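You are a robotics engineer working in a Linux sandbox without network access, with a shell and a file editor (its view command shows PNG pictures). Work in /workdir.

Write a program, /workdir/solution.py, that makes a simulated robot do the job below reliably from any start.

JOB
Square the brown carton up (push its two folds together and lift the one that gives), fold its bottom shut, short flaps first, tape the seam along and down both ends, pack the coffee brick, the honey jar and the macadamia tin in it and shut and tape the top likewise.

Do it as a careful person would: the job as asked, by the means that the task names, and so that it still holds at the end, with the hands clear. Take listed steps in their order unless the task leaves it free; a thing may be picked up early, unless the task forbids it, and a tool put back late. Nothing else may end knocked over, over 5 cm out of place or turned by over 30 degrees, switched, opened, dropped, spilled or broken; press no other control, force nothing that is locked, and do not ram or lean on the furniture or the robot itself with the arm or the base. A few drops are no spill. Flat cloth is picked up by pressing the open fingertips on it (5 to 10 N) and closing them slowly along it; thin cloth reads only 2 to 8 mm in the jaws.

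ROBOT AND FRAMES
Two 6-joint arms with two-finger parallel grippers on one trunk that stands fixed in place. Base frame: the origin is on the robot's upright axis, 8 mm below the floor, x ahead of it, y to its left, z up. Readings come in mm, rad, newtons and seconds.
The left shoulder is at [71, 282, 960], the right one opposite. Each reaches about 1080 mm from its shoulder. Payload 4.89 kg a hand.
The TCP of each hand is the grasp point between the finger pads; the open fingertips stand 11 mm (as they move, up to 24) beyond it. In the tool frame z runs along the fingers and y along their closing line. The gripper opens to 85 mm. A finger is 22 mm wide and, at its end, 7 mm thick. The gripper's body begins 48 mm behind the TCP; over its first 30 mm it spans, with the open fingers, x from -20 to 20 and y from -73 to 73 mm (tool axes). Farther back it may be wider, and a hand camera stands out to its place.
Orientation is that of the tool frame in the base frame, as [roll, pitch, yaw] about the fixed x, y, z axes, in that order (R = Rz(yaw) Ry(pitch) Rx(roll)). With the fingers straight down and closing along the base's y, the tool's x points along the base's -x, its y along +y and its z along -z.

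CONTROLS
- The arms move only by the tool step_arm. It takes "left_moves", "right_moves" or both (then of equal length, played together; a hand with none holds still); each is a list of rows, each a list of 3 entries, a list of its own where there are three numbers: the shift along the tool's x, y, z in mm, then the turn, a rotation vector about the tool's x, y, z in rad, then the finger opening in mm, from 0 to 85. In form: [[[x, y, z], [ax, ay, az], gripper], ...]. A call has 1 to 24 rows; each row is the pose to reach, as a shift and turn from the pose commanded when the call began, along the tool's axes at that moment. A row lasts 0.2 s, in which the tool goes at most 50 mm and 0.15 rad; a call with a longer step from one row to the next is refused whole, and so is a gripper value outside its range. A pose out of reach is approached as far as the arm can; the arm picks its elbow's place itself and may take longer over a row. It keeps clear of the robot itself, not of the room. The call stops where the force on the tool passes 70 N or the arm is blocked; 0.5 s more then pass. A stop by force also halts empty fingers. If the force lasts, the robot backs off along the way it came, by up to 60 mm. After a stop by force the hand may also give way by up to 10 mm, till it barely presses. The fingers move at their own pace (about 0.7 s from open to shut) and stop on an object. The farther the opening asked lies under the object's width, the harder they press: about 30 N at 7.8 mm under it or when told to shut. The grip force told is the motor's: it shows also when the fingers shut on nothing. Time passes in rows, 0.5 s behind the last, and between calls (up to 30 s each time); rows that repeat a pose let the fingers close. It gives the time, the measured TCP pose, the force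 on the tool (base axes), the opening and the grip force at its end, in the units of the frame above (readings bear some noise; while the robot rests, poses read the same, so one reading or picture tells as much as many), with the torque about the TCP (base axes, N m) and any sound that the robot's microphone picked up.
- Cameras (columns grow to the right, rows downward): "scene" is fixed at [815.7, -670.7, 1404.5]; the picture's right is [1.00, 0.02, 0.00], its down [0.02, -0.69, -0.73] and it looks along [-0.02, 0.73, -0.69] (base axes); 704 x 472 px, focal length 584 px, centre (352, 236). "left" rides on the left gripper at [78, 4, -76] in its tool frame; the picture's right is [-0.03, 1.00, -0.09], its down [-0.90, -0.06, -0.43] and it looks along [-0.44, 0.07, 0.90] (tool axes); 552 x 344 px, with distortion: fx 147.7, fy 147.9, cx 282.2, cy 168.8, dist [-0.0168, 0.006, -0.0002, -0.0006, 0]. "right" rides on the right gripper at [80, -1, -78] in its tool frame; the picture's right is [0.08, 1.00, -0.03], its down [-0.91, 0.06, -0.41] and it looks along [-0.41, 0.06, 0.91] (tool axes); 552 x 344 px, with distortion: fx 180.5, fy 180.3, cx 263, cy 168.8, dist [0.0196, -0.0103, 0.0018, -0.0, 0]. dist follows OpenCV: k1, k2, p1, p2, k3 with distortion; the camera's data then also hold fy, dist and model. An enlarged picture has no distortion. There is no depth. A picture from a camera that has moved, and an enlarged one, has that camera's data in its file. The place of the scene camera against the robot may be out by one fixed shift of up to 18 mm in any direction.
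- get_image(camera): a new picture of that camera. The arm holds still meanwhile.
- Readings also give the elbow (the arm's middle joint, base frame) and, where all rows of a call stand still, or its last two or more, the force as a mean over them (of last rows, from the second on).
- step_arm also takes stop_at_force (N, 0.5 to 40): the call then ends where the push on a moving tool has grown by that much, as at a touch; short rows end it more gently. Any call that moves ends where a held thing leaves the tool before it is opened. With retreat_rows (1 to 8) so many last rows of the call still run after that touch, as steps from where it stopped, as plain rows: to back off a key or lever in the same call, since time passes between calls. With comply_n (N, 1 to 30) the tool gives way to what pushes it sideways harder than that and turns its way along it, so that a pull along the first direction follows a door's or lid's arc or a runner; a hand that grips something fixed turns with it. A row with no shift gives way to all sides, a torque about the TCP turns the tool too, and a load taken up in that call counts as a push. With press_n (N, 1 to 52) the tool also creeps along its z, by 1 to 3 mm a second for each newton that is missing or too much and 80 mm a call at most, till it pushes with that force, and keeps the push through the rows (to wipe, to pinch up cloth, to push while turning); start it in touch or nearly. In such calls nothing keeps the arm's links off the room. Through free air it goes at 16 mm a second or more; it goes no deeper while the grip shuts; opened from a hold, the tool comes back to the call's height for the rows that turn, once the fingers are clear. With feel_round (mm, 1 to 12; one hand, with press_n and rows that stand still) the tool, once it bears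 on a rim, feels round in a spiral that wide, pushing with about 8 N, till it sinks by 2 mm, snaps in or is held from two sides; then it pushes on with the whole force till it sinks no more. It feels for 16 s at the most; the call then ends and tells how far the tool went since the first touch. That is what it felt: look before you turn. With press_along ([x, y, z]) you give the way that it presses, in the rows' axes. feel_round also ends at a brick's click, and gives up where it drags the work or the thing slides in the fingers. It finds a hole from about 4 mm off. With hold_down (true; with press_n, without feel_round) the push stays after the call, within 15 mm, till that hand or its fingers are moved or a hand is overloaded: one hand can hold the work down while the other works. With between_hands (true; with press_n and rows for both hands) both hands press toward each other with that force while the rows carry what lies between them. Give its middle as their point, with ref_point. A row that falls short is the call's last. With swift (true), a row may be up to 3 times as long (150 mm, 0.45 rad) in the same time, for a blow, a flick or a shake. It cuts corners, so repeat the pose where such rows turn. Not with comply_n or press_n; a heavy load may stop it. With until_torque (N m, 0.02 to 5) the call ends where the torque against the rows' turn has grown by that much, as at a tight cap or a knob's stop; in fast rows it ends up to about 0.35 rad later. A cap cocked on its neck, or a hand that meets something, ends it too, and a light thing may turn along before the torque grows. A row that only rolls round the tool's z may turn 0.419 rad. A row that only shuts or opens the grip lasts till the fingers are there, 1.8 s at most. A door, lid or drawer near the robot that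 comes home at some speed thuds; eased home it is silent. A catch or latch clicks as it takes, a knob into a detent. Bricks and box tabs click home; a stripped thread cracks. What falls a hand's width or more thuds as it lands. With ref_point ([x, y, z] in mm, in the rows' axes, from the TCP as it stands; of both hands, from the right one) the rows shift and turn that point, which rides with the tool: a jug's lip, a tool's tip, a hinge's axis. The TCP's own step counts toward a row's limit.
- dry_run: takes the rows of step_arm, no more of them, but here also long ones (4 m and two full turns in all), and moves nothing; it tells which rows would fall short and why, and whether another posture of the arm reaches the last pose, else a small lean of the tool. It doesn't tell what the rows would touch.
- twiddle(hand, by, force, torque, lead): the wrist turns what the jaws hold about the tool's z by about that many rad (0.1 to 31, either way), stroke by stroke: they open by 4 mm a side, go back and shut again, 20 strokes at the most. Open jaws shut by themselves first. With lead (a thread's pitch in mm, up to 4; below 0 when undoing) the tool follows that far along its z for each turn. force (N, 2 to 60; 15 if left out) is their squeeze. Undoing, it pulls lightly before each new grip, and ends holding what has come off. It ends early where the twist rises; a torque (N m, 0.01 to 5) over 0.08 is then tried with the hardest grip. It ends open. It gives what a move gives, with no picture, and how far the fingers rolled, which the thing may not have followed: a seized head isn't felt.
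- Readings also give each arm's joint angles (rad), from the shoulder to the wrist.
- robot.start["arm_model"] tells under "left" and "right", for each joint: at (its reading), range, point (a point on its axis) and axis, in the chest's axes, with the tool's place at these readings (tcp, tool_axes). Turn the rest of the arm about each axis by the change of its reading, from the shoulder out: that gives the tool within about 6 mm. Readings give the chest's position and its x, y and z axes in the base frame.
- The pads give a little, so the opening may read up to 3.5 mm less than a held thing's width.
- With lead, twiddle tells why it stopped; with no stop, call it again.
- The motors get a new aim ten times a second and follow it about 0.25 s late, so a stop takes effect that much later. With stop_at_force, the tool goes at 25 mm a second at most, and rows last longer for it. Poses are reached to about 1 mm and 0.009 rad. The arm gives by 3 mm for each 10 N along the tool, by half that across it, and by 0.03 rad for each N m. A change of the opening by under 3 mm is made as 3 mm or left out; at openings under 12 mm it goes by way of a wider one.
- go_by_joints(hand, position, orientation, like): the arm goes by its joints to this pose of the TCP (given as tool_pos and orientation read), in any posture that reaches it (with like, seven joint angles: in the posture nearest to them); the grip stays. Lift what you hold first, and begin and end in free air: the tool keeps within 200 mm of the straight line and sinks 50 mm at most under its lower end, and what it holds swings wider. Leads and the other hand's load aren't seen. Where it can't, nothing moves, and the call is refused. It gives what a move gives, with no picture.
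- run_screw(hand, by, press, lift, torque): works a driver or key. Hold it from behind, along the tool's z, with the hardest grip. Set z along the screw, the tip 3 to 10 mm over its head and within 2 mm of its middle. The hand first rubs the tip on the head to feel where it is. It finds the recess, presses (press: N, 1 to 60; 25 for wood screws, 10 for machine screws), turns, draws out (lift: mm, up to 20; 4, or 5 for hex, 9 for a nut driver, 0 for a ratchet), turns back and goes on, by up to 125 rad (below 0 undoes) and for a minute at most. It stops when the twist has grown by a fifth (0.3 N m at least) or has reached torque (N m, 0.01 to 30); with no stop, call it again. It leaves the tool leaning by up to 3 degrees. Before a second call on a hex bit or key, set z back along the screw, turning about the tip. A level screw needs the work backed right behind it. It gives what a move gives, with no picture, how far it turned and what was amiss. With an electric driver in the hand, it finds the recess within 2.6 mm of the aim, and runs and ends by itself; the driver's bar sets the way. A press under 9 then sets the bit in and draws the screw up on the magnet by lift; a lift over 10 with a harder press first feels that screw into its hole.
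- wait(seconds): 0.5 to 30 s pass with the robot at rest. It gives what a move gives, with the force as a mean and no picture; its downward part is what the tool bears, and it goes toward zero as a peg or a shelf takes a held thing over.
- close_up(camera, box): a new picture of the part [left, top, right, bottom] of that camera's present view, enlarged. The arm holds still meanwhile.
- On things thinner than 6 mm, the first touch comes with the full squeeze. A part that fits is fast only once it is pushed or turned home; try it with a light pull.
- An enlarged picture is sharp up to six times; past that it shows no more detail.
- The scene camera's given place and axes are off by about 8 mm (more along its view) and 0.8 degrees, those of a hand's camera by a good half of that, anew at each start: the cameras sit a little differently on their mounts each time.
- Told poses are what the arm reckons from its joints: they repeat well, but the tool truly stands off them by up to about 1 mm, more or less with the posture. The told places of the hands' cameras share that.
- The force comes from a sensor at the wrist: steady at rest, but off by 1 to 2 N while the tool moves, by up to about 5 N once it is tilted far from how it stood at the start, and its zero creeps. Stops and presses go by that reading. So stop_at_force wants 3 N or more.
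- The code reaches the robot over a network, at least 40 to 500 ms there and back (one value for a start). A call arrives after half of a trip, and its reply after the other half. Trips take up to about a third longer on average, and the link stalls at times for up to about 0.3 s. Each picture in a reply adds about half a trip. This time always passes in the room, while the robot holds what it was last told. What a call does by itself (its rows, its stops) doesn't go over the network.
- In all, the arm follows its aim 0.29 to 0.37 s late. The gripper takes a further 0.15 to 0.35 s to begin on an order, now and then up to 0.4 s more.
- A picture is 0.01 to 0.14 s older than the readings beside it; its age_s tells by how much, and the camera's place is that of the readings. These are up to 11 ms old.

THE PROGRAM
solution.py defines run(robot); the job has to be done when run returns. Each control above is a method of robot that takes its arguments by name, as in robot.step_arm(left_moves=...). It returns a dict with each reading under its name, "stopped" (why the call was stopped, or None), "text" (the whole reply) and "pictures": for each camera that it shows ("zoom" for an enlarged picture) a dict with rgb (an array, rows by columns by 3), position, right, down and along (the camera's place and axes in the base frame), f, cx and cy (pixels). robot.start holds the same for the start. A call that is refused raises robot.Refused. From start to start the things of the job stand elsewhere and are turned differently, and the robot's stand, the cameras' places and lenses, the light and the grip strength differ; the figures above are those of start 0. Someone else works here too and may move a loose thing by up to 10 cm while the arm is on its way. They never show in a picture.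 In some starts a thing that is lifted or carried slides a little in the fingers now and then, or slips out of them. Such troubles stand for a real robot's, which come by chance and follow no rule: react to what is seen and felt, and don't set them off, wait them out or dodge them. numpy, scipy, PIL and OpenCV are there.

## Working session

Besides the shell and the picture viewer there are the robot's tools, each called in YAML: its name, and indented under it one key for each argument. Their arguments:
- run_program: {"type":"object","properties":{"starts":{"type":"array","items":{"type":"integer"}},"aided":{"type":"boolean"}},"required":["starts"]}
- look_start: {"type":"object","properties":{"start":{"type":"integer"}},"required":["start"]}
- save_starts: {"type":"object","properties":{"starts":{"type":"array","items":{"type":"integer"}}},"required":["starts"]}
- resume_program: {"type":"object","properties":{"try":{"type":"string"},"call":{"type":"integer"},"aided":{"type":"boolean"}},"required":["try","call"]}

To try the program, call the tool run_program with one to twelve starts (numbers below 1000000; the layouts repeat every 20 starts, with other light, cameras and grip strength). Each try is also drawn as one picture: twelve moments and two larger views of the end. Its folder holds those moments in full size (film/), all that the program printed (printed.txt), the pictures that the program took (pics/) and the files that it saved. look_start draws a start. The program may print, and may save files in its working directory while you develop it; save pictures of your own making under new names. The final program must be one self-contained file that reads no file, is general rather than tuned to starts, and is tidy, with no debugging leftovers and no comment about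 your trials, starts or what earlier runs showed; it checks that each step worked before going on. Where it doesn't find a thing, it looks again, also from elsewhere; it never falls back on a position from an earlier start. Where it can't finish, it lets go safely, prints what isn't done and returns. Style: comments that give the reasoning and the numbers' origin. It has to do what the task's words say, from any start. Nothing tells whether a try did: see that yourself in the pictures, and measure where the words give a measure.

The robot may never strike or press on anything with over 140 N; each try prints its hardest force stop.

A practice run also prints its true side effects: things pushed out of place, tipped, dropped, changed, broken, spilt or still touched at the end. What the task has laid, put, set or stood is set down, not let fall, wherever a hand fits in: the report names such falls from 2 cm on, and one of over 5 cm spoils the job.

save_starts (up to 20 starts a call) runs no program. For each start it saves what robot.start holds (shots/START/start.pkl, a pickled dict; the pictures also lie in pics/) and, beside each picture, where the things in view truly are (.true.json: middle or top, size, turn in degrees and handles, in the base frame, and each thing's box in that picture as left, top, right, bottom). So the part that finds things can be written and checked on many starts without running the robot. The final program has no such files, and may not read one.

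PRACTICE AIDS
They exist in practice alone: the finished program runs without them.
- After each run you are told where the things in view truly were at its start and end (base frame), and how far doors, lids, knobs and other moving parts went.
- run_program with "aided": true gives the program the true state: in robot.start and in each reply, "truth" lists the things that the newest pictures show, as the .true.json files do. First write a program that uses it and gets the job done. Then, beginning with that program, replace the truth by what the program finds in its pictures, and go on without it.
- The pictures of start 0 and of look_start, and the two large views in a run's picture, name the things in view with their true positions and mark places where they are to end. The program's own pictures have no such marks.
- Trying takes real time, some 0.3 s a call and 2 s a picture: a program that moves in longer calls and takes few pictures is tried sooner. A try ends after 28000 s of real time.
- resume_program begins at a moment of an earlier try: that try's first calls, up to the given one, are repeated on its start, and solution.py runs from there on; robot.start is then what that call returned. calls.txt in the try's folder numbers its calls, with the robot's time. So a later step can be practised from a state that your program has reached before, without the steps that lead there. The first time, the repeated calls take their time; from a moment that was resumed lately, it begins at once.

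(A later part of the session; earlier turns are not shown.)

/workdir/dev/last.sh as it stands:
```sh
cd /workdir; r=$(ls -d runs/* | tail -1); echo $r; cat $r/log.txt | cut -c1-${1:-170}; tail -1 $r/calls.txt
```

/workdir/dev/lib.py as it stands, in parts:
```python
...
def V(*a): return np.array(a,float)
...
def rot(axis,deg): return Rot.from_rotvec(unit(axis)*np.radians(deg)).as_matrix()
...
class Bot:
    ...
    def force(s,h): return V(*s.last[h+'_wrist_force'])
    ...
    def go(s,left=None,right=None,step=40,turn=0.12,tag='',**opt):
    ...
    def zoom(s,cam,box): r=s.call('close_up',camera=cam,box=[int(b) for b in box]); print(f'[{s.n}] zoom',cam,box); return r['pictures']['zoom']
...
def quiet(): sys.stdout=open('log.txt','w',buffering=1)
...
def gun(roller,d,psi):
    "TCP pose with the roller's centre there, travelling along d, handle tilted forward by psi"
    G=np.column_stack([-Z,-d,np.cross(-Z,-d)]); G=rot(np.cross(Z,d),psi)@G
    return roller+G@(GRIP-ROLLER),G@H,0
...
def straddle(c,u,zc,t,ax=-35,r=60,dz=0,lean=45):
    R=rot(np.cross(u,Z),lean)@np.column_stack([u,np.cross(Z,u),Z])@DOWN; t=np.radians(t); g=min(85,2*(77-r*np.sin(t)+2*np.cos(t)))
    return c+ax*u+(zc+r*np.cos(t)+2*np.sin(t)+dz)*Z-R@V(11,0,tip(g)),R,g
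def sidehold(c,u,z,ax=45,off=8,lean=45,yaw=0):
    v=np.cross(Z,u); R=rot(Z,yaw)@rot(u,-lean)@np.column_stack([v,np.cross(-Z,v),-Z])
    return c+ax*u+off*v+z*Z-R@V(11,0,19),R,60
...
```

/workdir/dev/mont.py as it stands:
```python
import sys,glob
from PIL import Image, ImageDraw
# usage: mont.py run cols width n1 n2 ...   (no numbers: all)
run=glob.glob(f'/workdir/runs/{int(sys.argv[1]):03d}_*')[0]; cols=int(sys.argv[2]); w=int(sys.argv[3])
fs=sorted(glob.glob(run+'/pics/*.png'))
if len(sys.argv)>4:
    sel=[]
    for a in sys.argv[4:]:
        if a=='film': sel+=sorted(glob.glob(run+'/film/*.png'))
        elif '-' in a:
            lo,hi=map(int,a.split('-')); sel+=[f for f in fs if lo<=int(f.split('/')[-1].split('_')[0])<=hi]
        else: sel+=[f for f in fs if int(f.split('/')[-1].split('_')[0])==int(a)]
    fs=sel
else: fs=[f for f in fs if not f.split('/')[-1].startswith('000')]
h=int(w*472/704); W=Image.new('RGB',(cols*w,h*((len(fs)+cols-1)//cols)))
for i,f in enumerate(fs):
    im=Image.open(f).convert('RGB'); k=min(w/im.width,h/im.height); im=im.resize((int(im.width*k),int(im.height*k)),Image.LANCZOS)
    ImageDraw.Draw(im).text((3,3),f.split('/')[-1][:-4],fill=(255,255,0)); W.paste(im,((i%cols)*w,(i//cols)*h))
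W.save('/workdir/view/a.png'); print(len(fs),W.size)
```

View /workdir/view/a.png

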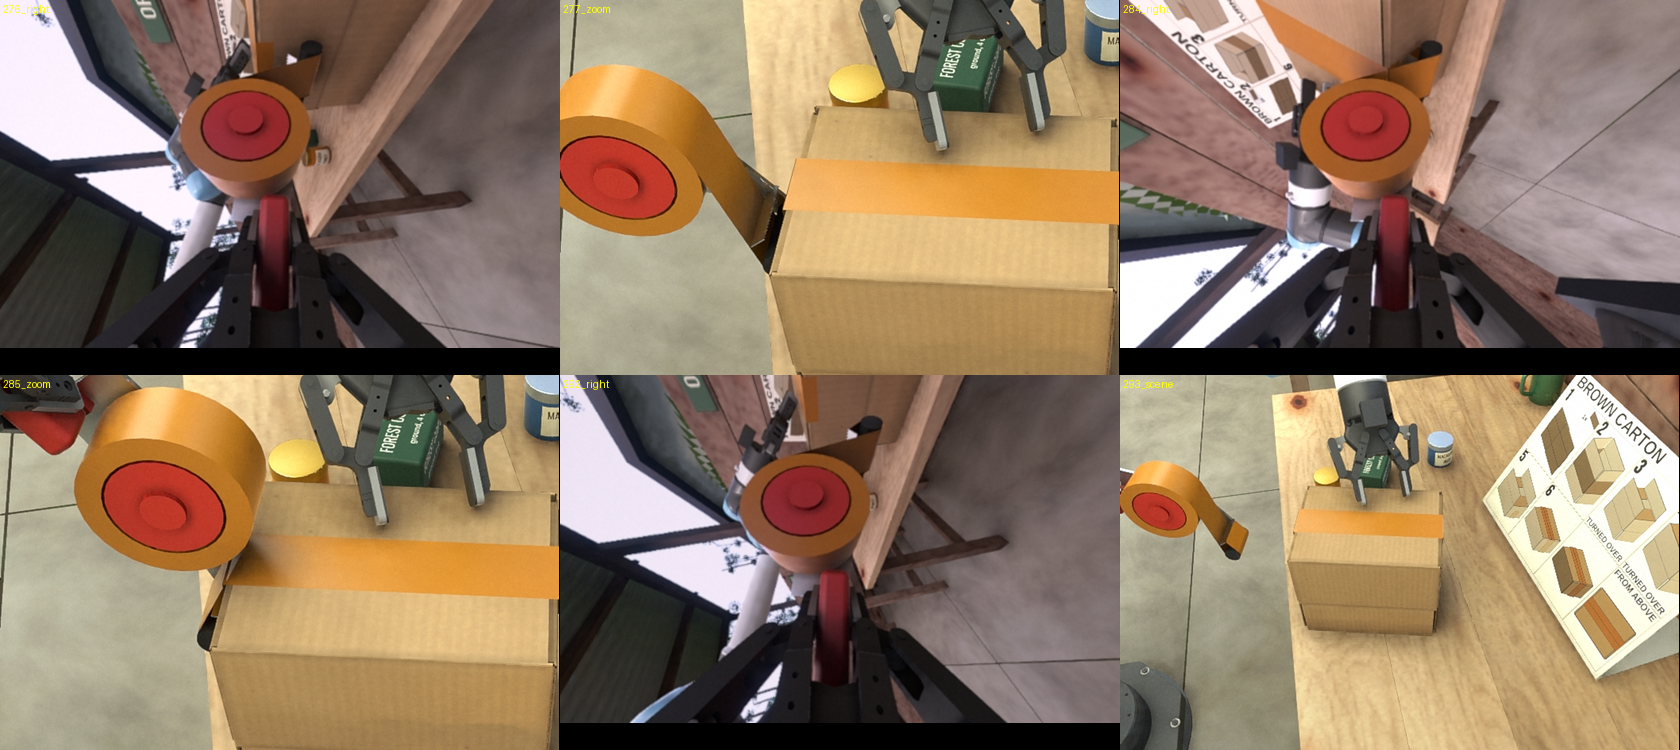

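```bash
cd /workdir
for d in runs/*; do echo $d $(cat $d/log.txt $d/printed.txt 2>/dev/null | grep -o 'g=[0-9.]*/[0-9.]*' | awk -F'[=/]' '$3>5{print $2"/"$3}' | sort | uniq -c | sort -rn | head -4 | awk '{print $2}'); done
cat > solution.py <<'E'
import sys; sys.path.insert(0,'/workdir/dev')
from lib import *
def run(robot):
    quiet()
    b=Bot(robot); b.verbose=False
    b.go(left=[(None,None,0)]*8,right=[(None,None,0)]*8)
    print([b.last[h+k] for h in('left','right') for k in('_grip_width','_gripper_force')])
E
```

```text
runs/002_start1
runs/003_start5
runs/004_start16
runs/005_start16
runs/006_start13 0.0/25.1 0.0/25.0 0.0/24.8 0.0/24.4
runs/007_start11 0.0/17.8 0.0/17.4
runs/008_start11
runs/009_start11
runs/010_start11
runs/011_start11 0.0/16.6 0.0/16.7 0.0/16.5 0.0/16.4
runs/012_start11 21.9/21.7 21.9/21.9 21.9/21.6 21.9/21.5
runs/013_start11 22.5/21.7 22.5/22.0 22.5/21.9 22.5/21.5
runs/014_start11 21.9/21.8 21.9/22.0 21.9/21.9 21.9/21.6
runs/015_start11 21.9/21.6 21.9/22.1 21.9/22.0 21.9/21.8
runs/016_start11
runs/017_start11
runs/018_start11
runs/019_start11
runs/020_start11
runs/021_start11
runs/022_start11
runs/023_start11
runs/024_start11
runs/025_start11
runs/026_start11
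runs/027_start11
runs/028_start11
runs/029_start11
runs/030_start11
runs/031_start11
runs/032_start11
```

run_program:
  starts: [0,1,2,3,4,5,6,7]
  aided: true

```text
start 0: the program ran to its end; ended at 3 s after 1 calls; force stops 0; side effects: none; picture: runs/033_start0/film.png
truly, at the start (base frame, mm): coffee brick middle [751.0, 225.0, 773.0], turned 48.0 degrees; brown carton inside top [784.0, -52.0, 826.0], turned -98.0 degrees; honey jar middle [999.0, 219.0, 781.0], turned 106.0 degrees; macadamia tin middle [791.0, 84.0, 777.0], turned -27.0 degrees; brown carton back bottom flap middle [718.0, -194.0, 759.0], turned to 0.0 degrees (shut 90.0, open 0.0); brown carton right bottom flap middle [718.0, -224.0, 752.0], turned to -0.0 degrees (shut 90.0, open 0.0); brown carton front bottom flap middle [740.0, -45.0, 749.0], turned to 0.0 degrees (shut 90.0, open 0.0); brown carton back wall middle [806.0, -207.0, 759.0], turned to 178.0 degrees (shut 90.0, open 0.0); brown carton left bottom flap middle [749.0, -16.0, 756.0], turned to 0.0 degrees (shut 90.0, open 0.0); brown carton right wall middle [802.0, -237.0, 752.0], turned to 2.0 degrees (shut 90.0, open 0.0)
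truly, at the end (base frame, mm): coffee brick middle [751.0, 225.0, 773.0], turned 48.0 degrees; brown carton inside top [784.0, -52.0, 826.0], turned -98.0 degrees; honey jar middle [999.0, 219.0, 781.0], turned 106.0 degrees; macadamia tin middle [791.0, 84.0, 777.0], turned -27.0 degrees; brown carton back bottom flap middle [718.0, -194.0, 759.0], turned to 0.0 degrees (shut 90.0, open 0.0); brown carton right bottom flap middle [718.0, -224.0, 752.0], turned to -0.0 degrees (shut 90.0, open 0.0); brown carton front bottom flap middle [740.0, -45.0, 749.0], turned to 0.0 degrees (shut 90.0, open 0.0); brown carton back wall middle [806.0, -207.0, 759.0], turned to 178.0 degrees (shut 90.0, open 0.0); brown carton left bottom flap middle [749.0, -16.0, 756.0], turned to 0.0 degrees (shut 90.0, open 0.0); brown carton right wall middle [802.0, -237.0, 752.0], turned to 2.0 degrees (shut 90.0, open 0.0)
truly, parts that move: brown carton back bottom flap turns from 90 (shut) to 0 (open) degrees: 0 at the start, 0 to 0 on the way, 0 at the end; brown carton right bottom flap turns from 90 (shut) to 0 (open) degrees: -0 at the start, -0 to -0 on the way, -0 at the end; brown carton front bottom flap turns from 90 (shut) to 0 (open) degrees: 0 at the start, 0 to 0 on the way, 0 at the end; brown carton back wall turns from 90 (shut) to 0 (open) degrees: 178 at the start, 178 to 178 on the way, 178 at the end; brown carton left bottom flap turns from 90 (shut) to 0 (open) degrees: 0 at the start, 0 to 0 on the way, 0 at the end; brown carton right wall turns from 90 (shut) to 0 (open) degrees: 2 at the start, 2 to 2 on the way, 2 at the end

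start 1: the program ran to its end; ended at 3 s after 1 calls; force stops 0; side effects: none; picture: runs/033_start1/film.png
truly, at the start (base frame, mm): brown carton middle [833.0, -103.0, 748.0], turned -79.0 degrees; coffee brick middle [865.0, 186.0, 771.0], turned -40.0 degrees; brown carton inside top [790.0, -111.0, 825.0], turned -79.0 degrees; honey jar middle [874.0, 291.0, 779.0], turned -46.0 degrees; macadamia tin middle [683.0, 143.0, 775.0], turned 77.0 degrees; brown carton back bottom flap middle [774.0, -267.0, 757.0], turned to 0.0 degrees (shut 90.0, open 0.0); brown carton front bottom flap middle [746.0, -119.0, 748.0], turned to 0.0 degrees (shut 90.0, open 0.0); brown carton left bottom flap middle [744.0, -89.0, 755.0], turned to 0.0 degrees (shut 90.0, open 0.0); brown carton back wall middle [861.0, -250.0, 757.0], turned to 178.0 degrees (shut 90.0, open 0.0); brown carton left wall middle [828.0, -73.0, 755.0], turned to 2.0 degrees (shut 90.0, open 0.0)
truly, at the end (base frame, mm): brown carton middle [833.0, -103.0, 748.0], turned -79.0 degrees; coffee brick middle [865.0, 186.0, 771.0], turned -40.0 degrees; brown carton inside top [790.0, -111.0, 825.0], turned -79.0 degrees; honey jar middle [874.0, 291.0, 779.0], turned -46.0 degrees; macadamia tin middle [683.0, 143.0, 775.0], turned 77.0 degrees; brown carton back bottom flap middle [774.0, -267.0, 757.0], turned to 0.0 degrees (shut 90.0, open 0.0); brown carton front bottom flap middle [746.0, -119.0, 748.0], turned to 0.0 degrees (shut 90.0, open 0.0); brown carton left bottom flap middle [744.0, -89.0, 755.0], turned to 0.0 degrees (shut 90.0, open 0.0); brown carton back wall middle [861.0, -250.0, 757.0], turned to 178.0 degrees (shut 90.0, open 0.0); brown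 carton left wall middle [828.0, -73.0, 755.0], turned to 2.0 degrees (shut 90.0, open 0.0)
truly, parts that move: brown carton back bottom flap turns from 90 (shut) to 0 (open) degrees: 0 at the start, 0 to 0 on the way, 0 at the end; brown carton front bottom flap turns from 90 (shut) to 0 (open) degrees: 0 at the start, 0 to 0 on the way, 0 at the end; brown carton left bottom flap turns from 90 (shut) to 0 (open) degrees: 0 at the start, 0 to 0 on the way, 0 at the end; brown carton back wall turns from 90 (shut) to 0 (open) degrees: 178 at the start, 178 to 178 on the way, 178 at the end; brown carton left wall turns from 90 (shut) to 0 (open) degrees: 2 at the start, 2 to 2 on the way, 2 at the end

start 2: the program ran to its end; ended at 3 s after 1 calls; force stops 0; side effects: none; picture: runs/033_start2/film.png
truly, at the start (base frame, mm): brown carton middle [781.0, 54.0, 736.0], turned -100.0 degrees; coffee brick middle [982.0, 121.0, 759.0], turned 39.0 degrees; brown carton inside top [737.0, 62.0, 812.0], turned -100.0 degrees; honey jar middle [755.0, 301.0, 767.0], turned 167.0 degrees; macadamia tin middle [825.0, 204.0, 763.0], turned 177.0 degrees; brown carton back bottom flap middle [667.0, -77.0, 745.0], turned to 0.0 degrees (shut 90.0, open 0.0); brown carton right bottom flap middle [665.0, -107.0, 738.0], turned to -0.0 degrees (shut 90.0, open 0.0); brown carton right wall middle [749.0, -123.0, 738.0], turned to 2.0 degrees (shut 90.0, open 0.0); brown carton back wall middle [754.0, -93.0, 745.0], turned to 178.0 degrees (shut 90.0, open 0.0); brown carton front bottom flap middle [694.0, 70.0, 736.0], turned to 0.0 degrees (shut 90.0, open 0.0); brown carton left bottom flap middle [703.0, 99.0, 742.0], turned to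 0.0 degrees (shut 90.0, open 0.0); brown carton right top flap middle [832.0, -138.0, 738.0], turned to -0.0 degrees (shut 90.0, open 0.0); brown carton back top flap middle [842.0, -109.0, 745.0], turned to 0.0 degrees (shut 90.0, open 0.0)
truly, at the end (base frame, mm): brown carton middle [781.0, 54.0, 736.0], turned -100.0 degrees; coffee brick middle [982.0, 121.0, 759.0], turned 39.0 degrees; brown carton inside top [737.0, 62.0, 812.0], turned -100.0 degrees; honey jar middle [755.0, 301.0, 767.0], turned 167.0 degrees; macadamia tin middle [825.0, 204.0, 763.0], turned 177.0 degrees; brown carton back bottom flap middle [667.0, -77.0, 745.0], turned to 0.0 degrees (shut 90.0, open 0.0); brown carton right bottom flap middle [665.0, -107.0, 738.0], turned to -0.0 degrees (shut 90.0, open 0.0); brown carton right wall middle [749.0, -123.0, 738.0], turned to 2.0 degrees (shut 90.0, open 0.0); brown carton back wall middle [754.0, -93.0, 745.0], turned to 178.0 degrees (shut 90.0, open 0.0); brown carton front bottom flap middle [694.0, 70.0, 736.0], turned to 0.0 degrees (shut 90.0, open 0.0); brown carton left bottom flap middle [703.0, 99.0, 742.0], turned to 0.0 degrees (shut 90.0, open 0.0); brown carton right top flap middle [832.0, -138.0, 738.0], turned to -0.0 degrees (shut 90.0, open 0.0); brown carton back top flap middle [842.0, -109.0, 745.0], turned to 0.0 degrees (shut 90.0, open 0.0)
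truly, parts that move: brown carton back bottom flap turns from 90 (shut) to 0 (open) degrees: 0 at the start, 0 to 0 on the way, 0 at the end; brown carton right bottom flap turns from 90 (shut) to 0 (open) degrees: -0 at the start, -0 to -0 on the way, -0 at the end; brown carton right wall turns from 90 (shut) to 0 (open) degrees: 2 at the start, 2 to 2 on the way, 2 at the end; brown carton back wall turns from 90 (shut) to 0 (open) degrees: 178 at the start, 178 to 178 on the way, 178 at the end; brown carton front bottom flap turns from 90 (shut) to 0 (open) degrees: 0 at the start, 0 to 0 on the way, 0 at the end; brown carton left bottom flap turns from 90 (shut) to 0 (open) degrees: 0 at the start, 0 to 0 on the way, 0 at the end; brown carton right top flap turns from 90 (shut) to 0 (open) degrees: -0 at the start, -0 to -0 on the way, -0 at the end; brown carton back top flap turns from 90 (shut) to 0 (open) degrees: 0 at the start, 0 to 0 on the way, 0 at the end

start 3: the program ran to its end; ended at 3 s after 1 calls; force stops 0; side effects: none; picture: runs/033_start3/film.png
truly, at the start (base frame, mm): brown carton middle [818.0, -220.0, 735.0], turned -81.0 degrees; coffee brick middle [1037.0, 107.0, 758.0], turned 65.0 degrees; brown carton inside top [774.0, -227.0, 812.0], turned -81.0 degrees; honey jar middle [850.0, 18.0, 766.0], turned 121.0 degrees; macadamia tin middle [850.0, 164.0, 762.0], turned -151.0 degrees; brown carton left bottom flap middle [730.0, -204.0, 742.0], turned to 0.0 degrees (shut 90.0, open 0.0); brown carton front bottom flap middle [731.0, -234.0, 735.0], turned to 0.0 degrees (shut 90.0, open 0.0); brown carton back bottom flap middle [755.0, -382.0, 744.0], turned to 0.0 degrees (shut 90.0,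 open 0.0); brown carton right bottom flap middle [763.0, -411.0, 738.0], turned to -0.0 degrees (shut 90.0, open 0.0); brown carton left wall middle [814.0, -190.0, 742.0], turned to 2.0 degrees (shut 90.0, open 0.0); brown carton back wall middle [842.0, -368.0, 744.0], turned to 178.0 degrees (shut 90.0, open 0.0)
truly, at the end (base frame, mm): brown carton middle [818.0, -220.0, 735.0], turned -81.0 degrees; coffee brick middle [1037.0, 107.0, 758.0], turned 65.0 degrees; brown carton inside top [774.0, -227.0, 812.0], turned -81.0 degrees; honey jar middle [850.0, 18.0, 766.0], turned 121.0 degrees; macadamia tin middle [850.0, 164.0, 762.0], turned -151.0 degrees; brown carton left bottom flap middle [730.0, -204.0, 742.0], turned to 0.0 degrees (shut 90.0, open 0.0); brown carton front bottom flap middle [731.0, -234.0, 735.0], turned to 0.0 degrees (shut 90.0, open 0.0); brown carton back bottom flap middle [755.0, -382.0, 744.0], turned to 0.0 degrees (shut 90.0, open 0.0); brown carton right bottom flap middle [763.0, -411.0, 738.0], turned to -0.0 degrees (shut 90.0, open 0.0); brown carton left wall middle [814.0, -190.0, 742.0], turned to 2.0 degrees (shut 90.0, open 0.0); brown carton back wall middle [842.0, -368.0, 744.0], turned to 178.0 degrees (shut 90.0, open 0.0)
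truly, parts that move: brown carton left bottom flap turns from 90 (shut) to 0 (open) degrees: 0 at the start, 0 to 0 on the way, 0 at the end; brown carton front bottom flap turns from 90 (shut) to 0 (open) degrees: 0 at the start, 0 to 0 on the way, 0 at the end; brown carton back bottom flap turns from 90 (shut) to 0 (open) degrees: 0 at the start, 0 to 0 on the way, 0 at the end; brown carton right bottom flap turns from 90 (shut) to 0 (open) degrees: -0 at the start, -0 to -0 on the way, -0 at the end; brown carton left wall turns from 90 (shut) to 0 (open) degrees: 2 at the start, 2 to 2 on the way, 2 at the end; brown carton back wall turns from 90 (shut) to 0 (open) degrees: 178 at the start, 178 to 178 on the way, 178 at the end

start 4: the program ran to its end; ended at 3 s after 1 calls; force stops 0; side effects: none; picture: runs/033_start4/film.png
truly, at the start (base frame, mm): brown carton middle [855.0, -32.0, 746.0], turned -99.0 degrees; coffee brick middle [953.0, 181.0, 769.0], turned 170.0 degrees; brown carton inside top [811.0, -25.0, 823.0], turned -99.0 degrees; honey jar middle [748.0, 138.0, 777.0], turned 25.0 degrees; macadamia tin middle [861.0, 304.0, 773.0], turned -116.0 degrees; brown carton back bottom flap middle [744.0, -166.0, 755.0], turned to 0.0 degrees (shut 90.0, open 0.0); brown carton right bottom flap middle [744.0, -196.0, 749.0], turned to -0.0 degrees (shut 90.0, open 0.0); brown carton back wall middle [832.0, -180.0, 755.0], turned to 178.0 degrees (shut 90.0, open 0.0); brown carton right wall middle [827.0, -210.0, 749.0], turned to 2.0 degrees (shut 90.0, open 0.0); brown carton front bottom flap middle [767.0, -18.0, 746.0], turned to 0.0 degrees (shut 90.0, open 0.0); brown carton left bottom flap middle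 [776.0, 11.0, 753.0], turned to 0.0 degrees (shut 90.0, open 0.0)
truly, at the end (base frame, mm): brown carton middle [855.0, -32.0, 746.0], turned -99.0 degrees; coffee brick middle [953.0, 181.0, 769.0], turned 170.0 degrees; brown carton inside top [811.0, -25.0, 823.0], turned -99.0 degrees; honey jar middle [748.0, 138.0, 777.0], turned 25.0 degrees; macadamia tin middle [861.0, 304.0, 773.0], turned -116.0 degrees; brown carton back bottom flap middle [744.0, -166.0, 755.0], turned to 0.0 degrees (shut 90.0, open 0.0); brown carton right bottom flap middle [744.0, -196.0, 749.0], turned to -0.0 degrees (shut 90.0, open 0.0); brown carton back wall middle [832.0, -180.0, 755.0], turned to 178.0 degrees (shut 90.0, open 0.0); brown carton right wall middle [827.0, -210.0, 749.0], turned to 2.0 degrees (shut 90.0, open 0.0); brown carton front bottom flap middle [767.0, -18.0, 746.0], turned to 0.0 degrees (shut 90.0, open 0.0); brown carton left bottom flap middle [776.0, 11.0, 753.0], turned to 0.0 degrees (shut 90.0, open 0.0)
truly, parts that move: brown carton back bottom flap turns from 90 (shut) to 0 (open) degrees: 0 at the start, 0 to 0 on the way, 0 at the end; brown carton right bottom flap turns from 90 (shut) to 0 (open) degrees: -0 at the start, -0 to -0 on the way, -0 at the end; brown carton back wall turns from 90 (shut) to 0 (open) degrees: 178 at the start, 178 to 178 on the way, 178 at the end; brown carton right wall turns from 90 (shut) to 0 (open) degrees: 2 at the start, 2 to 2 on the way, 2 at the end; brown carton front bottom flap turns from 90 (shut) to 0 (open) degrees: 0 at the start, 0 to 0 on the way, 0 at the end; brown carton left bottom flap turns from 90 (shut) to 0 (open) degrees: 0 at the start, 0 to 0 on the way, 0 at the end

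start 5: the program ran to its end; ended at 3 s after 1 calls; force stops 0; side effects: none; picture: runs/033_start5/film.png
truly, at the start (base frame, mm): brown carton middle [837.0, -157.0, 744.0], turned -117.0 degrees; coffee brick middle [933.0, 181.0, 767.0], turned -12.0 degrees; brown carton inside top [797.0, -137.0, 820.0], turned -117.0 degrees; honey jar middle [774.0, 53.0, 775.0], turned 77.0 degrees; macadamia tin middle [779.0, 184.0, 771.0], turned 48.0 degrees; brown carton back bottom flap middle [689.0, -249.0, 753.0], turned to 0.0 degrees (shut 90.0, open 0.0); brown carton right bottom flap middle [679.0, -278.0, 746.0], turned to -0.0 degrees (shut 90.0, open 0.0); brown carton back wall middle [768.0, -290.0, 753.0], turned to 178.0 degrees (shut 90.0, open 0.0); brown carton back top flap middle [847.0, -331.0, 753.0], turned to 0.0 degrees (shut 90.0, open 0.0); brown carton front bottom flap middle [758.0, -116.0, 744.0], turned to 0.0 degrees (shut 90.0, open 0.0); brown carton left bottom flap middle [775.0, -91.0, 750.0], turned to 0.0 degrees (shut 90.0, open 0.0); brown carton left wall middle [851.0, -130.0, 750.0], turned to 2.0 degrees (shut 90.0, open 0.0); red tape gun middle [859.0, -468.0, 771.0], turned -8.0 degrees; brown carton front top flap middle [916.0, -198.0, 744.0], turned to 0.0 degrees (shut 90.0, open 0.0); brown carton left top flap middle [926.0, -169.0, 750.0], turned to 0.0 degrees (shut 90.0, open 0.0)
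truly, at the end (base frame, mm): brown carton middle [837.0, -157.0, 744.0], turned -117.0 degrees; coffee brick middle [933.0, 181.0, 767.0], turned -12.0 degrees; brown carton inside top [797.0, -137.0, 820.0], turned -117.0 degrees; honey jar middle [774.0, 53.0, 775.0], turned 77.0 degrees; macadamia tin middle [779.0, 184.0, 771.0], turned 48.0 degrees; brown carton back bottom flap middle [689.0, -249.0, 753.0], turned to 0.0 degrees (shut 90.0, open 0.0); brown carton right bottom flap middle [679.0, -278.0, 746.0], turned to -0.0 degrees (shut 90.0, open 0.0); brown carton back wall middle [768.0, -290.0, 753.0], turned to 178.0 degrees (shut 90.0, open 0.0); brown carton back top flap middle [847.0, -331.0, 753.0], turned to 0.0 degrees (shut 90.0, open 0.0); brown carton front bottom flap middle [758.0, -116.0, 744.0], turned to 0.0 degrees (shut 90.0, open 0.0); brown carton left bottom flap middle [775.0, -91.0, 750.0], turned to 0.0 degrees (shut 90.0, open 0.0); brown carton left wall middle [851.0, -130.0, 750.0], turned to 2.0 degrees (shut 90.0, open 0.0); red tape gun middle [859.0, -468.0, 771.0], turned -8.0 degrees; brown carton front top flap middle [916.0, -198.0, 744.0], turned to 0.0 degrees (shut 90.0, open 0.0); brown carton left top flap middle [926.0, -169.0, 750.0], turned to 0.0 degrees (shut 90.0, open 0.0)
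truly, parts that move: brown carton back bottom flap turns from 90 (shut) to 0 (open) degrees: 0 at the start, 0 to 0 on the way, 0 at the end; brown carton right bottom flap turns from 90 (shut) to 0 (open) degrees: -0 at the start, -0 to -0 on the way, -0 at the end; brown carton back wall turns from 90 (shut) to 0 (open) degrees: 178 at the start, 178 to 178 on the way, 178 at the end; brown carton back top flap turns from 90 (shut) to 0 (open) degrees: 0 at the start, 0 to 0 on the way, 0 at the end; brown carton front bottom flap turns from 90 (shut) to 0 (open) degrees: 0 at the start, 0 to 0 on the way, 0 at the end; brown carton left bottom flap turns from 90 (shut) to 0 (open) degrees: 0 at the start, 0 to 0 on the way, 0 at the end; brown carton left wall turns from 90 (shut) to 0 (open) degrees: 2 at the start, 2 to 2 on the way, 2 at the end; brown carton front top flap turns from 90 (shut) to 0 (open) degrees: 0 at the start, 0 to 0 on the way, 0 at the end

start 6: the program ran to its end; ended at 3 s after 1 calls; force stops 0; side effects: none; picture: runs/033_start6/film.png
truly, at the start (base frame, mm): brown carton middle [734.0, -231.0, 732.0], turned -106.0 degrees; coffee brick middle [839.0, -98.0, 755.0], turned -164.0 degrees; brown carton inside top [691.0, -219.0, 809.0], turned -106.0 degrees; honey jar middle [672.0, -31.0, 763.0], turned -94.0 degrees; macadamia tin middle [862.0, 92.0, 759.0], turned -62.0 degrees; brown carton back bottom flap middle [606.0, -350.0, 741.0], turned to 0.0 degrees (shut 90.0, open 0.0); brown carton right bottom flap middle [602.0, -380.0, 735.0], turned to -0.0 degrees (shut 90.0, open 0.0); brown carton back wall middle [692.0, -375.0, 741.0], turned to 178.0 degrees (shut 90.0, open 0.0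); brown carton right wall middle [683.0, -404.0, 735.0], turned to 2.0 degrees (shut 90.0, open 0.0); brown carton front bottom flap middle [649.0, -206.0, 732.0], turned to 0.0 degrees (shut 90.0, open 0.0); brown carton left bottom flap middle [661.0, -178.0, 739.0], turned to 0.0 degrees (shut 90.0, open 0.0); brown carton back top flap middle [777.0, -400.0, 741.0], turned to 0.0 degrees (shut 90.0, open 0.0); brown carton left wall middle [743.0, -202.0, 739.0], turned to 2.0 degrees (shut 90.0, open 0.0); brown carton right top flap middle [764.0, -428.0, 735.0], turned to -0.0 degrees (shut 90.0, open 0.0); brown carton front top flap middle [819.0, -256.0, 732.0], turned to 0.0 degrees (shut 90.0, open 0.0); brown carton left top flap middle [824.0, -226.0, 739.0], turned to 0.0 degrees (shut 90.0, open 0.0)
truly, at the end (base frame, mm): brown carton middle [734.0, -231.0, 732.0], turned -106.0 degrees; coffee brick middle [839.0, -98.0, 755.0], turned -164.0 degrees; brown carton inside top [691.0, -219.0, 809.0], turned -106.0 degrees; honey jar middle [672.0, -31.0, 763.0], turned -94.0 degrees; macadamia tin middle [862.0, 92.0, 759.0], turned -62.0 degrees; brown carton back bottom flap middle [606.0, -350.0, 741.0], turned to 0.0 degrees (shut 90.0, open 0.0); brown carton right bottom flap middle [602.0, -380.0, 735.0], turned to -0.0 degrees (shut 90.0, open 0.0); brown carton back wall middle [692.0, -375.0, 741.0], turned to 178.0 degrees (shut 90.0, open 0.0); brown carton right wall middle [683.0, -404.0, 735.0], turned to 2.0 degrees (shut 90.0, open 0.0); brown carton front bottom flap middle [649.0, -206.0, 732.0], turned to 0.0 degrees (shut 90.0, open 0.0); brown carton left bottom flap middle [661.0, -178.0, 739.0], turned to 0.0 degrees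 (shut 90.0, open 0.0); brown carton back top flap middle [777.0, -400.0, 741.0], turned to 0.0 degrees (shut 90.0, open 0.0); brown carton left wall middle [743.0, -202.0, 739.0], turned to 2.0 degrees (shut 90.0, open 0.0); brown carton right top flap middle [764.0, -428.0, 735.0], turned to -0.0 degrees (shut 90.0, open 0.0); brown carton front top flap middle [819.0, -256.0, 732.0], turned to 0.0 degrees (shut 90.0, open 0.0); brown carton left top flap middle [824.0, -226.0, 739.0], turned to 0.0 degrees (shut 90.0, open 0.0)
truly, parts that move: brown carton back bottom flap turns from 90 (shut) to 0 (open) degrees: 0 at the start, 0 to 0 on the way, 0 at the end; brown carton right bottom flap turns from 90 (shut) to 0 (open) degrees: -0 at the start, -0 to -0 on the way, -0 at the end; brown carton back wall turns from 90 (shut) to 0 (open) degrees: 178 at the start, 178 to 178 on the way, 178 at the end; brown carton right wall turns from 90 (shut) to 0 (open) degrees: 2 at the start, 2 to 2 on the way, 2 at the end; brown carton front bottom flap turns from 90 (shut) to 0 (open) degrees: 0 at the start, 0 to 0 on the way, 0 at the end; brown carton left bottom flap turns from 90 (shut) to 0 (open) degrees: 0 at the start, 0 to 0 on the way, 0 at the end; brown carton back top flap turns from 90 (shut) to 0 (open) degrees: 0 at the start, 0 to 0 on the way, 0 at the end; brown carton left wall turns from 90 (shut) to 0 (open) degrees: 2 at the start, 2 to 2 on the way, 2 at the end

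start 7: the program ran to its end; ended at 3 s after 1 calls; force stops 0; side effects: none; picture: runs/033_start7/film.png
truly, at the start (base frame, mm): brown carton middle [813.0, -268.0, 736.0], turned -81.0 degrees; coffee brick middle [913.0, 44.0, 760.0], turned 34.0 degrees; brown carton inside top [769.0, -275.0, 813.0], turned -81.0 degrees; honey jar middle [696.0, -78.0, 768.0], turned 5.0 degrees; macadamia tin middle [770.0, 51.0, 764.0], turned 33.0 degrees; brown carton front bottom flap middle [726.0, -282.0, 736.0], turned to 0.0 degrees (shut 90.0, open 0.0); brown carton back bottom flap middle [749.0, -430.0, 745.0], turned to 0.0 degrees (shut 90.0, open 0.0); brown carton left bottom flap middle [725.0, -251.0, 743.0], turned to 0.0 degrees (shut 90.0, open 0.0); brown carton right bottom flap middle [757.0, -459.0, 739.0], turned to -0.0 degrees (shut 90.0, open 0.0)
truly, at the end (base frame, mm): brown carton middle [813.0, -268.0, 736.0], turned -81.0 degrees; coffee brick middle [913.0, 44.0, 760.0], turned 34.0 degrees; brown carton inside top [769.0, -275.0, 813.0], turned -81.0 degrees; honey jar middle [696.0, -78.0, 768.0], turned 5.0 degrees; macadamia tin middle [770.0, 51.0, 764.0], turned 33.0 degrees; brown carton front bottom flap middle [726.0, -282.0, 736.0], turned to 0.0 degrees (shut 90.0, open 0.0); brown carton back bottom flap middle [749.0, -430.0, 745.0], turned to 0.0 degrees (shut 90.0, open 0.0); brown carton left bottom flap middle [725.0, -251.0, 743.0], turned to 0.0 degrees (shut 90.0, open 0.0); brown carton right bottom flap middle [757.0, -459.0, 739.0], turned to -0.0 degrees (shut 90.0, open 0.0)
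truly, parts that move: brown carton front bottom flap turns from 90 (shut) to 0 (open) degrees: 0 at the start, 0 to 0 on the way, 0 at the end; brown carton back bottom flap turns from 90 (shut) to 0 (open) degrees: 0 at the start, 0 to 0 on the way, 0 at the end; brown carton left bottom flap turns from 90 (shut) to 0 (open) degrees: 0 at the start, 0 to 0 on the way, 0 at the end; brown carton right bottom flap turns from 90 (shut) to 0 (open) degrees: -0 at the start, -0 to -0 on the way, -0 at the end
```

```bash
cd /workdir && for d in runs/03[3-9]* runs/040*; do echo $d $(cat $d/log.txt); done
```

```text
runs/033_start0 [0.0, 23.2, 0.0, 22.3]
runs/033_start1 [0.0, 33.1, 0.0, 33.2]
runs/033_start2 [0.0, 21.9, 0.0, 23.2]
runs/033_start3 [0.0, 35.0, 0.0, 34.9]
runs/033_start4 [0.0, 23.4, 0.0, 23.9]
runs/033_start5 [0.0, 27.4, 0.0, 29.8]
runs/033_start6 [0.0, 20.8, 0.0, 18.3]
runs/033_start7 [0.0, 18.4, 0.0, 19.1]
runs/040*cat: 'runs/040*/log.txt': No such file or directory
```

```bash
cd /workdir
cat > solution.py <<'E'
import sys; sys.path.insert(0,'/workdir/dev')
from lib import *
def run(robot):
    quiet()
    b=Bot(robot); b.g={'left':34,'right':0}; zt=732; b.verbose=False
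    c=V(788,-156,zt); u=rot(Z,-14)@X; v=np.cross(Z,u); B=np.array([u,v,Z])
    def P(a,z,psi,tilt=0,yaw=0):
        o=c+a*u+z*Z; p,R,g=gun(o,-u,psi); T=rot(Z,yaw)@rot(u,tilt); return o+T@(p-o)+Z*25*abs(np.sin(np.radians(tilt))),T@R,g
    b.go(left=[straddle(c,u,178,90,-80,dz=80)])
    b.go(left=[sidehold(c,u,260,0,150,yaw=35)])
    b.go(right=[P(20,200,5)],step=8)
    def probe(a,psi,tilt=0,yaw=0):
        b.go(right=[P(a,200,psi,tilt,yaw)],step=12); b.go(right=[P(a,196,psi,tilt,yaw)]*4); f0=b.force('right')[2]; o=[]
        for z in np.arange(195,184,-0.8):
            b.go(right=[P(a,z,psi,tilt,yaw)]*3); f=b.force('right')[2]-f0; o.append(round(float(f),1))
            if 'rip' in b.last['text']: o.append('rip')
            if f>10: break
        print(b.n,a,psi,tilt,yaw,o)
        b.go(right=[P(a,200,psi,tilt,yaw)],step=12)
        b.zoom('scene',[180,100,440,280])
    probe(-8,9); probe(-30,9,8); probe(-52,9,-16)
    b.go(right=[P(-74,200,25)],step=12)
    b.go(left=[sidehold(c,u,200,yaw=35)]); b.go(left=[sidehold(c,u,167,yaw=35)],step=6)
    probe(-74,25); probe(-96,25,0,12)
E
```

```text
(no output)
```

resume_program:
  try: "028_start11"
  call: 209

```text
start 11: the program ran to its end; ended at 481 s after 75 calls; force stops 0; side effects: farm carton back bottom is still touched; farm carton front bottom is still touched; farm gun is still touched; picture: runs/034_start11/film.png
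truly, at the start (base frame, mm): brown carton middle [839.0, -120.0, 734.0], turned -87.0 degrees; coffee brick middle [837.0, 145.0, 757.0], turned 69.0 degrees; brown carton inside top [794.0, -122.0, 811.0], turned -87.0 degrees; honey jar middle [736.0, 98.0, 765.0], turned -69.0 degrees; macadamia tin middle [984.0, 182.0, 761.0], turned 29.0 degrees; brown carton back bottom flap middle [758.0, -274.0, 743.0], turned to 0.0 degrees (shut 90.0, open 0.0); brown carton right bottom flap middle [764.0, -304.0, 737.0], turned to -0.0 degrees (shut 90.0, open 0.0); brown carton back wall middle [847.0, -270.0, 743.0], turned to 178.0 degrees (shut 90.0, open 0.0); brown carton front bottom flap middle [750.0, -125.0, 734.0], turned to 0.0 degrees (shut 90.0, open 0.0); brown carton right wall middle [848.0, -300.0, 737.0], turned to 2.0 degrees (shut 90.0, open 0.0); brown carton left bottom flap middle [753.0, -94.0, 740.0], turned to 0.0 degrees (shut 90.0, open 0.0); brown carton left wall middle [837.0, -90.0, 740.0], turned to 2.0 degrees (shut 90.0, open 0.0); brown carton right top flap middle [933.0, -295.0, 737.0], turned to -0.0 degrees (shut 90.0, open 0.0); brown carton back top flap middle [936.0, -265.0, 743.0], turned to 0.0 degrees (shut 90.0, open 0.0)
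truly, at the end (base frame, mm): brown carton middle [769.0, -230.0, 859.0], turned -14.0 degrees; coffee brick middle [837.0, 145.0, 757.0], turned 69.0 degrees; brown carton inside top [787.0, -156.0, 903.0], turned -14.0 degrees; honey jar middle [736.0, 98.0, 765.0], turned -69.0 degrees; macadamia tin middle [984.0, 182.0, 761.0], turned 29.0 degrees; brown carton right bottom flap middle [854.0, -173.0, 905.0], turned to 90.0 degrees (shut 90.0, open 0.0); brown carton back bottom flap middle [797.0, -118.0, 909.0], turned to 90.3 degrees (shut 90.0, open 0.0); brown carton front bottom flap middle [778.0, -193.0, 909.0], turned to 90.3 degrees (shut 90.0, open 0.0); red tape gun middle [678.0, -136.0, 1080.0], turned -22.0 degrees; brown carton right wall middle [891.0, -182.0, 859.0], turned to 89.9 degrees (shut 90.0, open 0.0); brown carton back wall middle [806.0, -81.0, 859.0], turned to 90.1 degrees (shut 90.0, open 0.0); brown carton left bottom flap middle [721.0, -139.0, 905.0], turned to 90.0 degrees (shut 90.0, open 0.0); brown carton left wall middle [684.0, -130.0, 859.0], turned to 89.9 degrees (shut 90.0, open 0.0); brown carton right top flap middle [891.0, -182.0, 774.0], turned to 0.0 degrees (shut 90.0, open 0.0); brown carton front top flap middle [769.0, -230.0, 770.0], turned to 1.1 degrees (shut 90.0, open 0.0); brown carton left top flap middle [684.0, -130.0, 774.0], turned to -0.0 degrees (shut 90.0, open 0.0)
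truly, parts that move: brown carton back bottom flap turns from 90 (shut) to 0 (open) degrees: 0 at the start, 0 to 90.3 on the way, 90.3 at the end; brown carton right bottom flap turns from 90 (shut) to 0 (open) degrees: -0 at the start, -0 to 90 on the way, 90 at the end; brown carton back wall turns from 90 (shut) to 0 (open) degrees: 178 at the start, 90.1 to 178 on the way, 90.1 at the end; brown carton front bottom flap turns from 90 (shut) to 0 (open) degrees: 0 at the start, 0 to 90.3 on the way, 90.3 at the end; brown carton right wall turns from 90 (shut) to 0 (open) degrees: 2 at the start, 2 to 89.9 on the way, 89.9 at the end; brown carton left bottom flap turns from 90 (shut) to 0 (open) degrees: 0 at the start, 0 to 90 on the way, 90 at the end; brown carton left wall turns from 90 (shut) to 0 (open) degrees: 2 at the start, 2 to 89.9 on the way, 89.9 at the end; brown carton right top flap turns from 90 (shut) to 0 (open) degrees: -0 at the start, -0 to -0 on the way, 0 at the end
```

```bash
cd /workdir && sh dev/last.sh 400 && python3 dev/mont.py 34 3 500
```

```text
runs/034_start11
13 -8 9 0 0 [0.3, 'rip', 0.5, 'rip', 0.2, 'rip', 0.2, 'rip', 3.8, 'rip', 6.3, 'rip', 8.2, 'rip', 10.4, 'rip']
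[15] zoom scene [180, 100, 440, 280]
28 -30 9 8 0 [-0.1, 'rip', -0.2, 'rip', 0.1, 'rip', 0.4, 'rip', 0.9, 'rip', 0.7, 'rip', 4.3, 'rip', 7.6, 'rip', 9.6, 'rip', 9.6, 'rip', 11.2, 'rip']
[30] zoom scene [180, 100, 440, 280]
43 -52 9 -16 0 [-0.1, 'rip', -0.1, 'rip', 0.2, 'rip', 0.3, 'rip', 0.1, 'rip', 0.7, 'rip', 4.0, 'rip', 4.7, 'rip', 7.2, 'rip', 9.0, 'rip', 10.7, 'rip']
[45] zoom scene [180, 100, 440, 280]
60 -74 25 0 0 [-0.4, 'rip', -0.3, 'rip', -0.2, 'rip', 0.4, 'rip', 0.7, 'rip', 2.5, 'rip', 5.5, 'rip', 6.7, 'rip', 8.4, 'rip', 10.3, 'rip']
[62] zoom scene [180, 100, 440, 280]
73 -96 25 0 12 [-0.1, 'rip', 0.4, 'rip', 0.3, 'rip', 0.2, 'rip', 2.9, 'rip', 6.9, 'rip', 7.3, 'rip', 9.4, 'rip', 11.2, 'rip']
[75] zoom scene [180, 100, 440, 280]
284 480.5 s close_up
5 (1500, 670)
```

View /workdir/view/a.png

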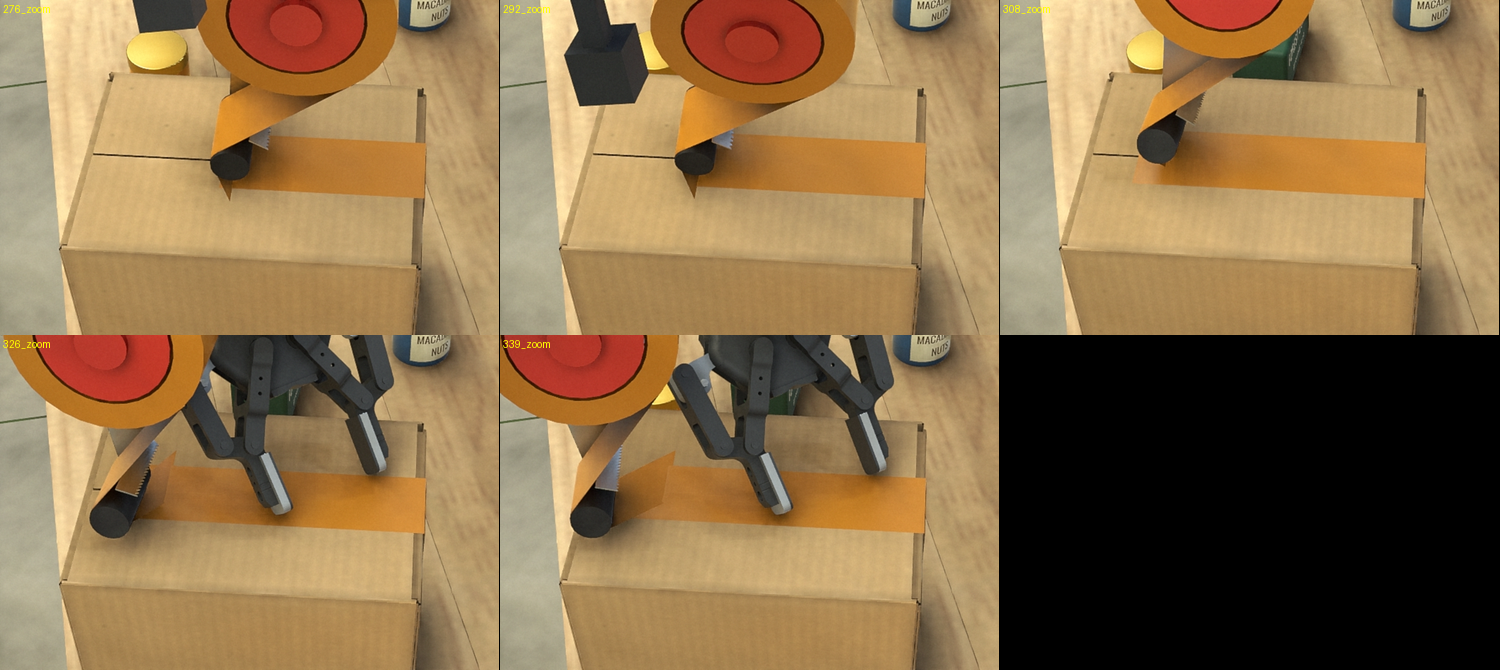

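```bash
cd /workdir
cat > solution.py <<'E'
import sys; sys.path.insert(0,'/workdir/dev')
from lib import *
def run(robot):
    quiet()
    b=Bot(robot); b.g={'left':34,'right':0}; zt=732; b.verbose=False
    c=V(788,-156,zt); u=rot(Z,-14)@X; v=np.cross(Z,u); B=np.array([u,v,Z])
    def P(a,z,psi,off=0): return gun(c+a*u+z*Z+off*v,-u,psi)
    b.go(left=[straddle(c,u,178,90,-80,dz=80)])
    b.go(left=[sidehold(c,u,260,0,150,yaw=35)])
    b.go(right=[P(20,200,5)],step=8)
    def probe(a,psi,off=0):
        b.go(right=[P(a,200,psi,off)],step=12); o=['RIP'] if 'heard' in b.last['text'] else []
        b.go(right=[P(a,195,psi,off)]*4); f0=b.force('right')[2]
        for z in np.arange(193,184,-0.25):
            b.go(right=[P(a,z,psi,off)]*3); f=b.force('right')[2]-f0; o.append(round(float(f),1))
            if 'heard' in b.last['text']: o.append('rip'); break
            if f>9: break
        print(b.n,a,psi,off,o)
        b.go(right=[P(a,200,psi,off)],step=12)
    probe(-8,9); probe(-28,9,10); probe(-48,9,-10); b.zoom('scene',[180,100,440,280])
    probe(-66,9,-20); probe(-66,9,-15);  b.zoom('scene',[180,100,440,280]); probe(-66,9,0)
    b.go(right=[P(-84,200,35)],step=12)
    b.go(left=[sidehold(c,u,200,yaw=35)]); b.go(left=[sidehold(c,u,167,yaw=35)],step=6)
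    probe(-84,35); probe(-102,35)
    b.zoom('scene',[180,100,440,280])
E
```

```text
(no output)
```

resume_program:
  try: "028_start11"
  call: 209

```text
start 11: the program ran to its end; ended at 527 s after 108 calls; force stops 0; side effects: farm carton back bottom is still touched; farm carton front bottom is still touched; farm gun is still touched; picture: runs/035_start11/film.png
truly, at the start (base frame, mm): brown carton middle [839.0, -120.0, 734.0], turned -87.0 degrees; coffee brick middle [837.0, 145.0, 757.0], turned 69.0 degrees; brown carton inside top [794.0, -122.0, 811.0], turned -87.0 degrees; honey jar middle [736.0, 98.0, 765.0], turned -69.0 degrees; macadamia tin middle [984.0, 182.0, 761.0], turned 29.0 degrees; brown carton back bottom flap middle [758.0, -274.0, 743.0], turned to 0.0 degrees (shut 90.0, open 0.0); brown carton right bottom flap middle [764.0, -304.0, 737.0], turned to -0.0 degrees (shut 90.0, open 0.0); brown carton back wall middle [847.0, -270.0, 743.0], turned to 178.0 degrees (shut 90.0, open 0.0); brown carton front bottom flap middle [750.0, -125.0, 734.0], turned to 0.0 degrees (shut 90.0, open 0.0); brown carton right wall middle [848.0, -300.0, 737.0], turned to 2.0 degrees (shut 90.0, open 0.0); brown carton left bottom flap middle [753.0, -94.0, 740.0], turned to 0.0 degrees (shut 90.0, open 0.0); brown carton left wall middle [837.0, -90.0, 740.0], turned to 2.0 degrees (shut 90.0, open 0.0); brown carton right top flap middle [933.0, -295.0, 737.0], turned to -0.0 degrees (shut 90.0, open 0.0); brown carton back top flap middle [936.0, -265.0, 743.0], turned to 0.0 degrees (shut 90.0, open 0.0)
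truly, at the end (base frame, mm): brown carton middle [769.0, -231.0, 859.0], turned -14.0 degrees; coffee brick middle [837.0, 145.0, 757.0], turned 69.0 degrees; brown carton inside top [787.0, -156.0, 903.0], turned -14.0 degrees; honey jar middle [736.0, 98.0, 765.0], turned -69.0 degrees; macadamia tin middle [984.0, 182.0, 761.0], turned 29.0 degrees; brown carton right bottom flap middle [854.0, -173.0, 905.0], turned to 90.0 degrees (shut 90.0, open 0.0); brown carton back bottom flap middle [797.0, -118.0, 909.0], turned to 90.3 degrees (shut 90.0, open 0.0); brown carton front bottom flap middle [778.0, -193.0, 909.0], turned to 90.3 degrees (shut 90.0, open 0.0); red tape gun middle [650.0, -119.0, 1074.0], turned -13.0 degrees; brown carton right wall middle [891.0, -182.0, 859.0], turned to 89.9 degrees (shut 90.0, open 0.0); brown carton back wall middle [806.0, -81.0, 859.0], turned to 90.1 degrees (shut 90.0, open 0.0); brown carton left bottom flap middle [721.0, -139.0, 905.0], turned to 90.0 degrees (shut 90.0, open 0.0); brown carton left wall middle [684.0, -130.0, 859.0], turned to 89.9 degrees (shut 90.0, open 0.0); brown carton right top flap middle [891.0, -182.0, 774.0], turned to 0.0 degrees (shut 90.0, open 0.0); brown carton front top flap middle [769.0, -230.0, 770.0], turned to 1.2 degrees (shut 90.0, open 0.0); brown carton left top flap middle [684.0, -130.0, 774.0], turned to -0.0 degrees (shut 90.0, open 0.0)
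truly, parts that move: brown carton back bottom flap turns from 90 (shut) to 0 (open) degrees: 0 at the start, 0 to 90.3 on the way, 90.3 at the end; brown carton right bottom flap turns from 90 (shut) to 0 (open) degrees: -0 at the start, -0 to 90 on the way, 90 at the end; brown carton back wall turns from 90 (shut) to 0 (open) degrees: 178 at the start, 90.1 to 178 on the way, 90.1 at the end; brown carton front bottom flap turns from 90 (shut) to 0 (open) degrees: 0 at the start, 0 to 90.3 on the way, 90.3 at the end; brown carton right wall turns from 90 (shut) to 0 (open) degrees: 2 at the start, 2 to 89.9 on the way, 89.9 at the end; brown carton left bottom flap turns from 90 (shut) to 0 (open) degrees: 0 at the start, 0 to 90 on the way, 90 at the end; brown carton left wall turns from 90 (shut) to 0 (open) degrees: 2 at the start, 2 to 89.9 on the way, 89.9 at the end; brown carton right top flap turns from 90 (shut) to 0 (open) degrees: -0 at the start, -0 to -0 on the way, 0 at the end
```

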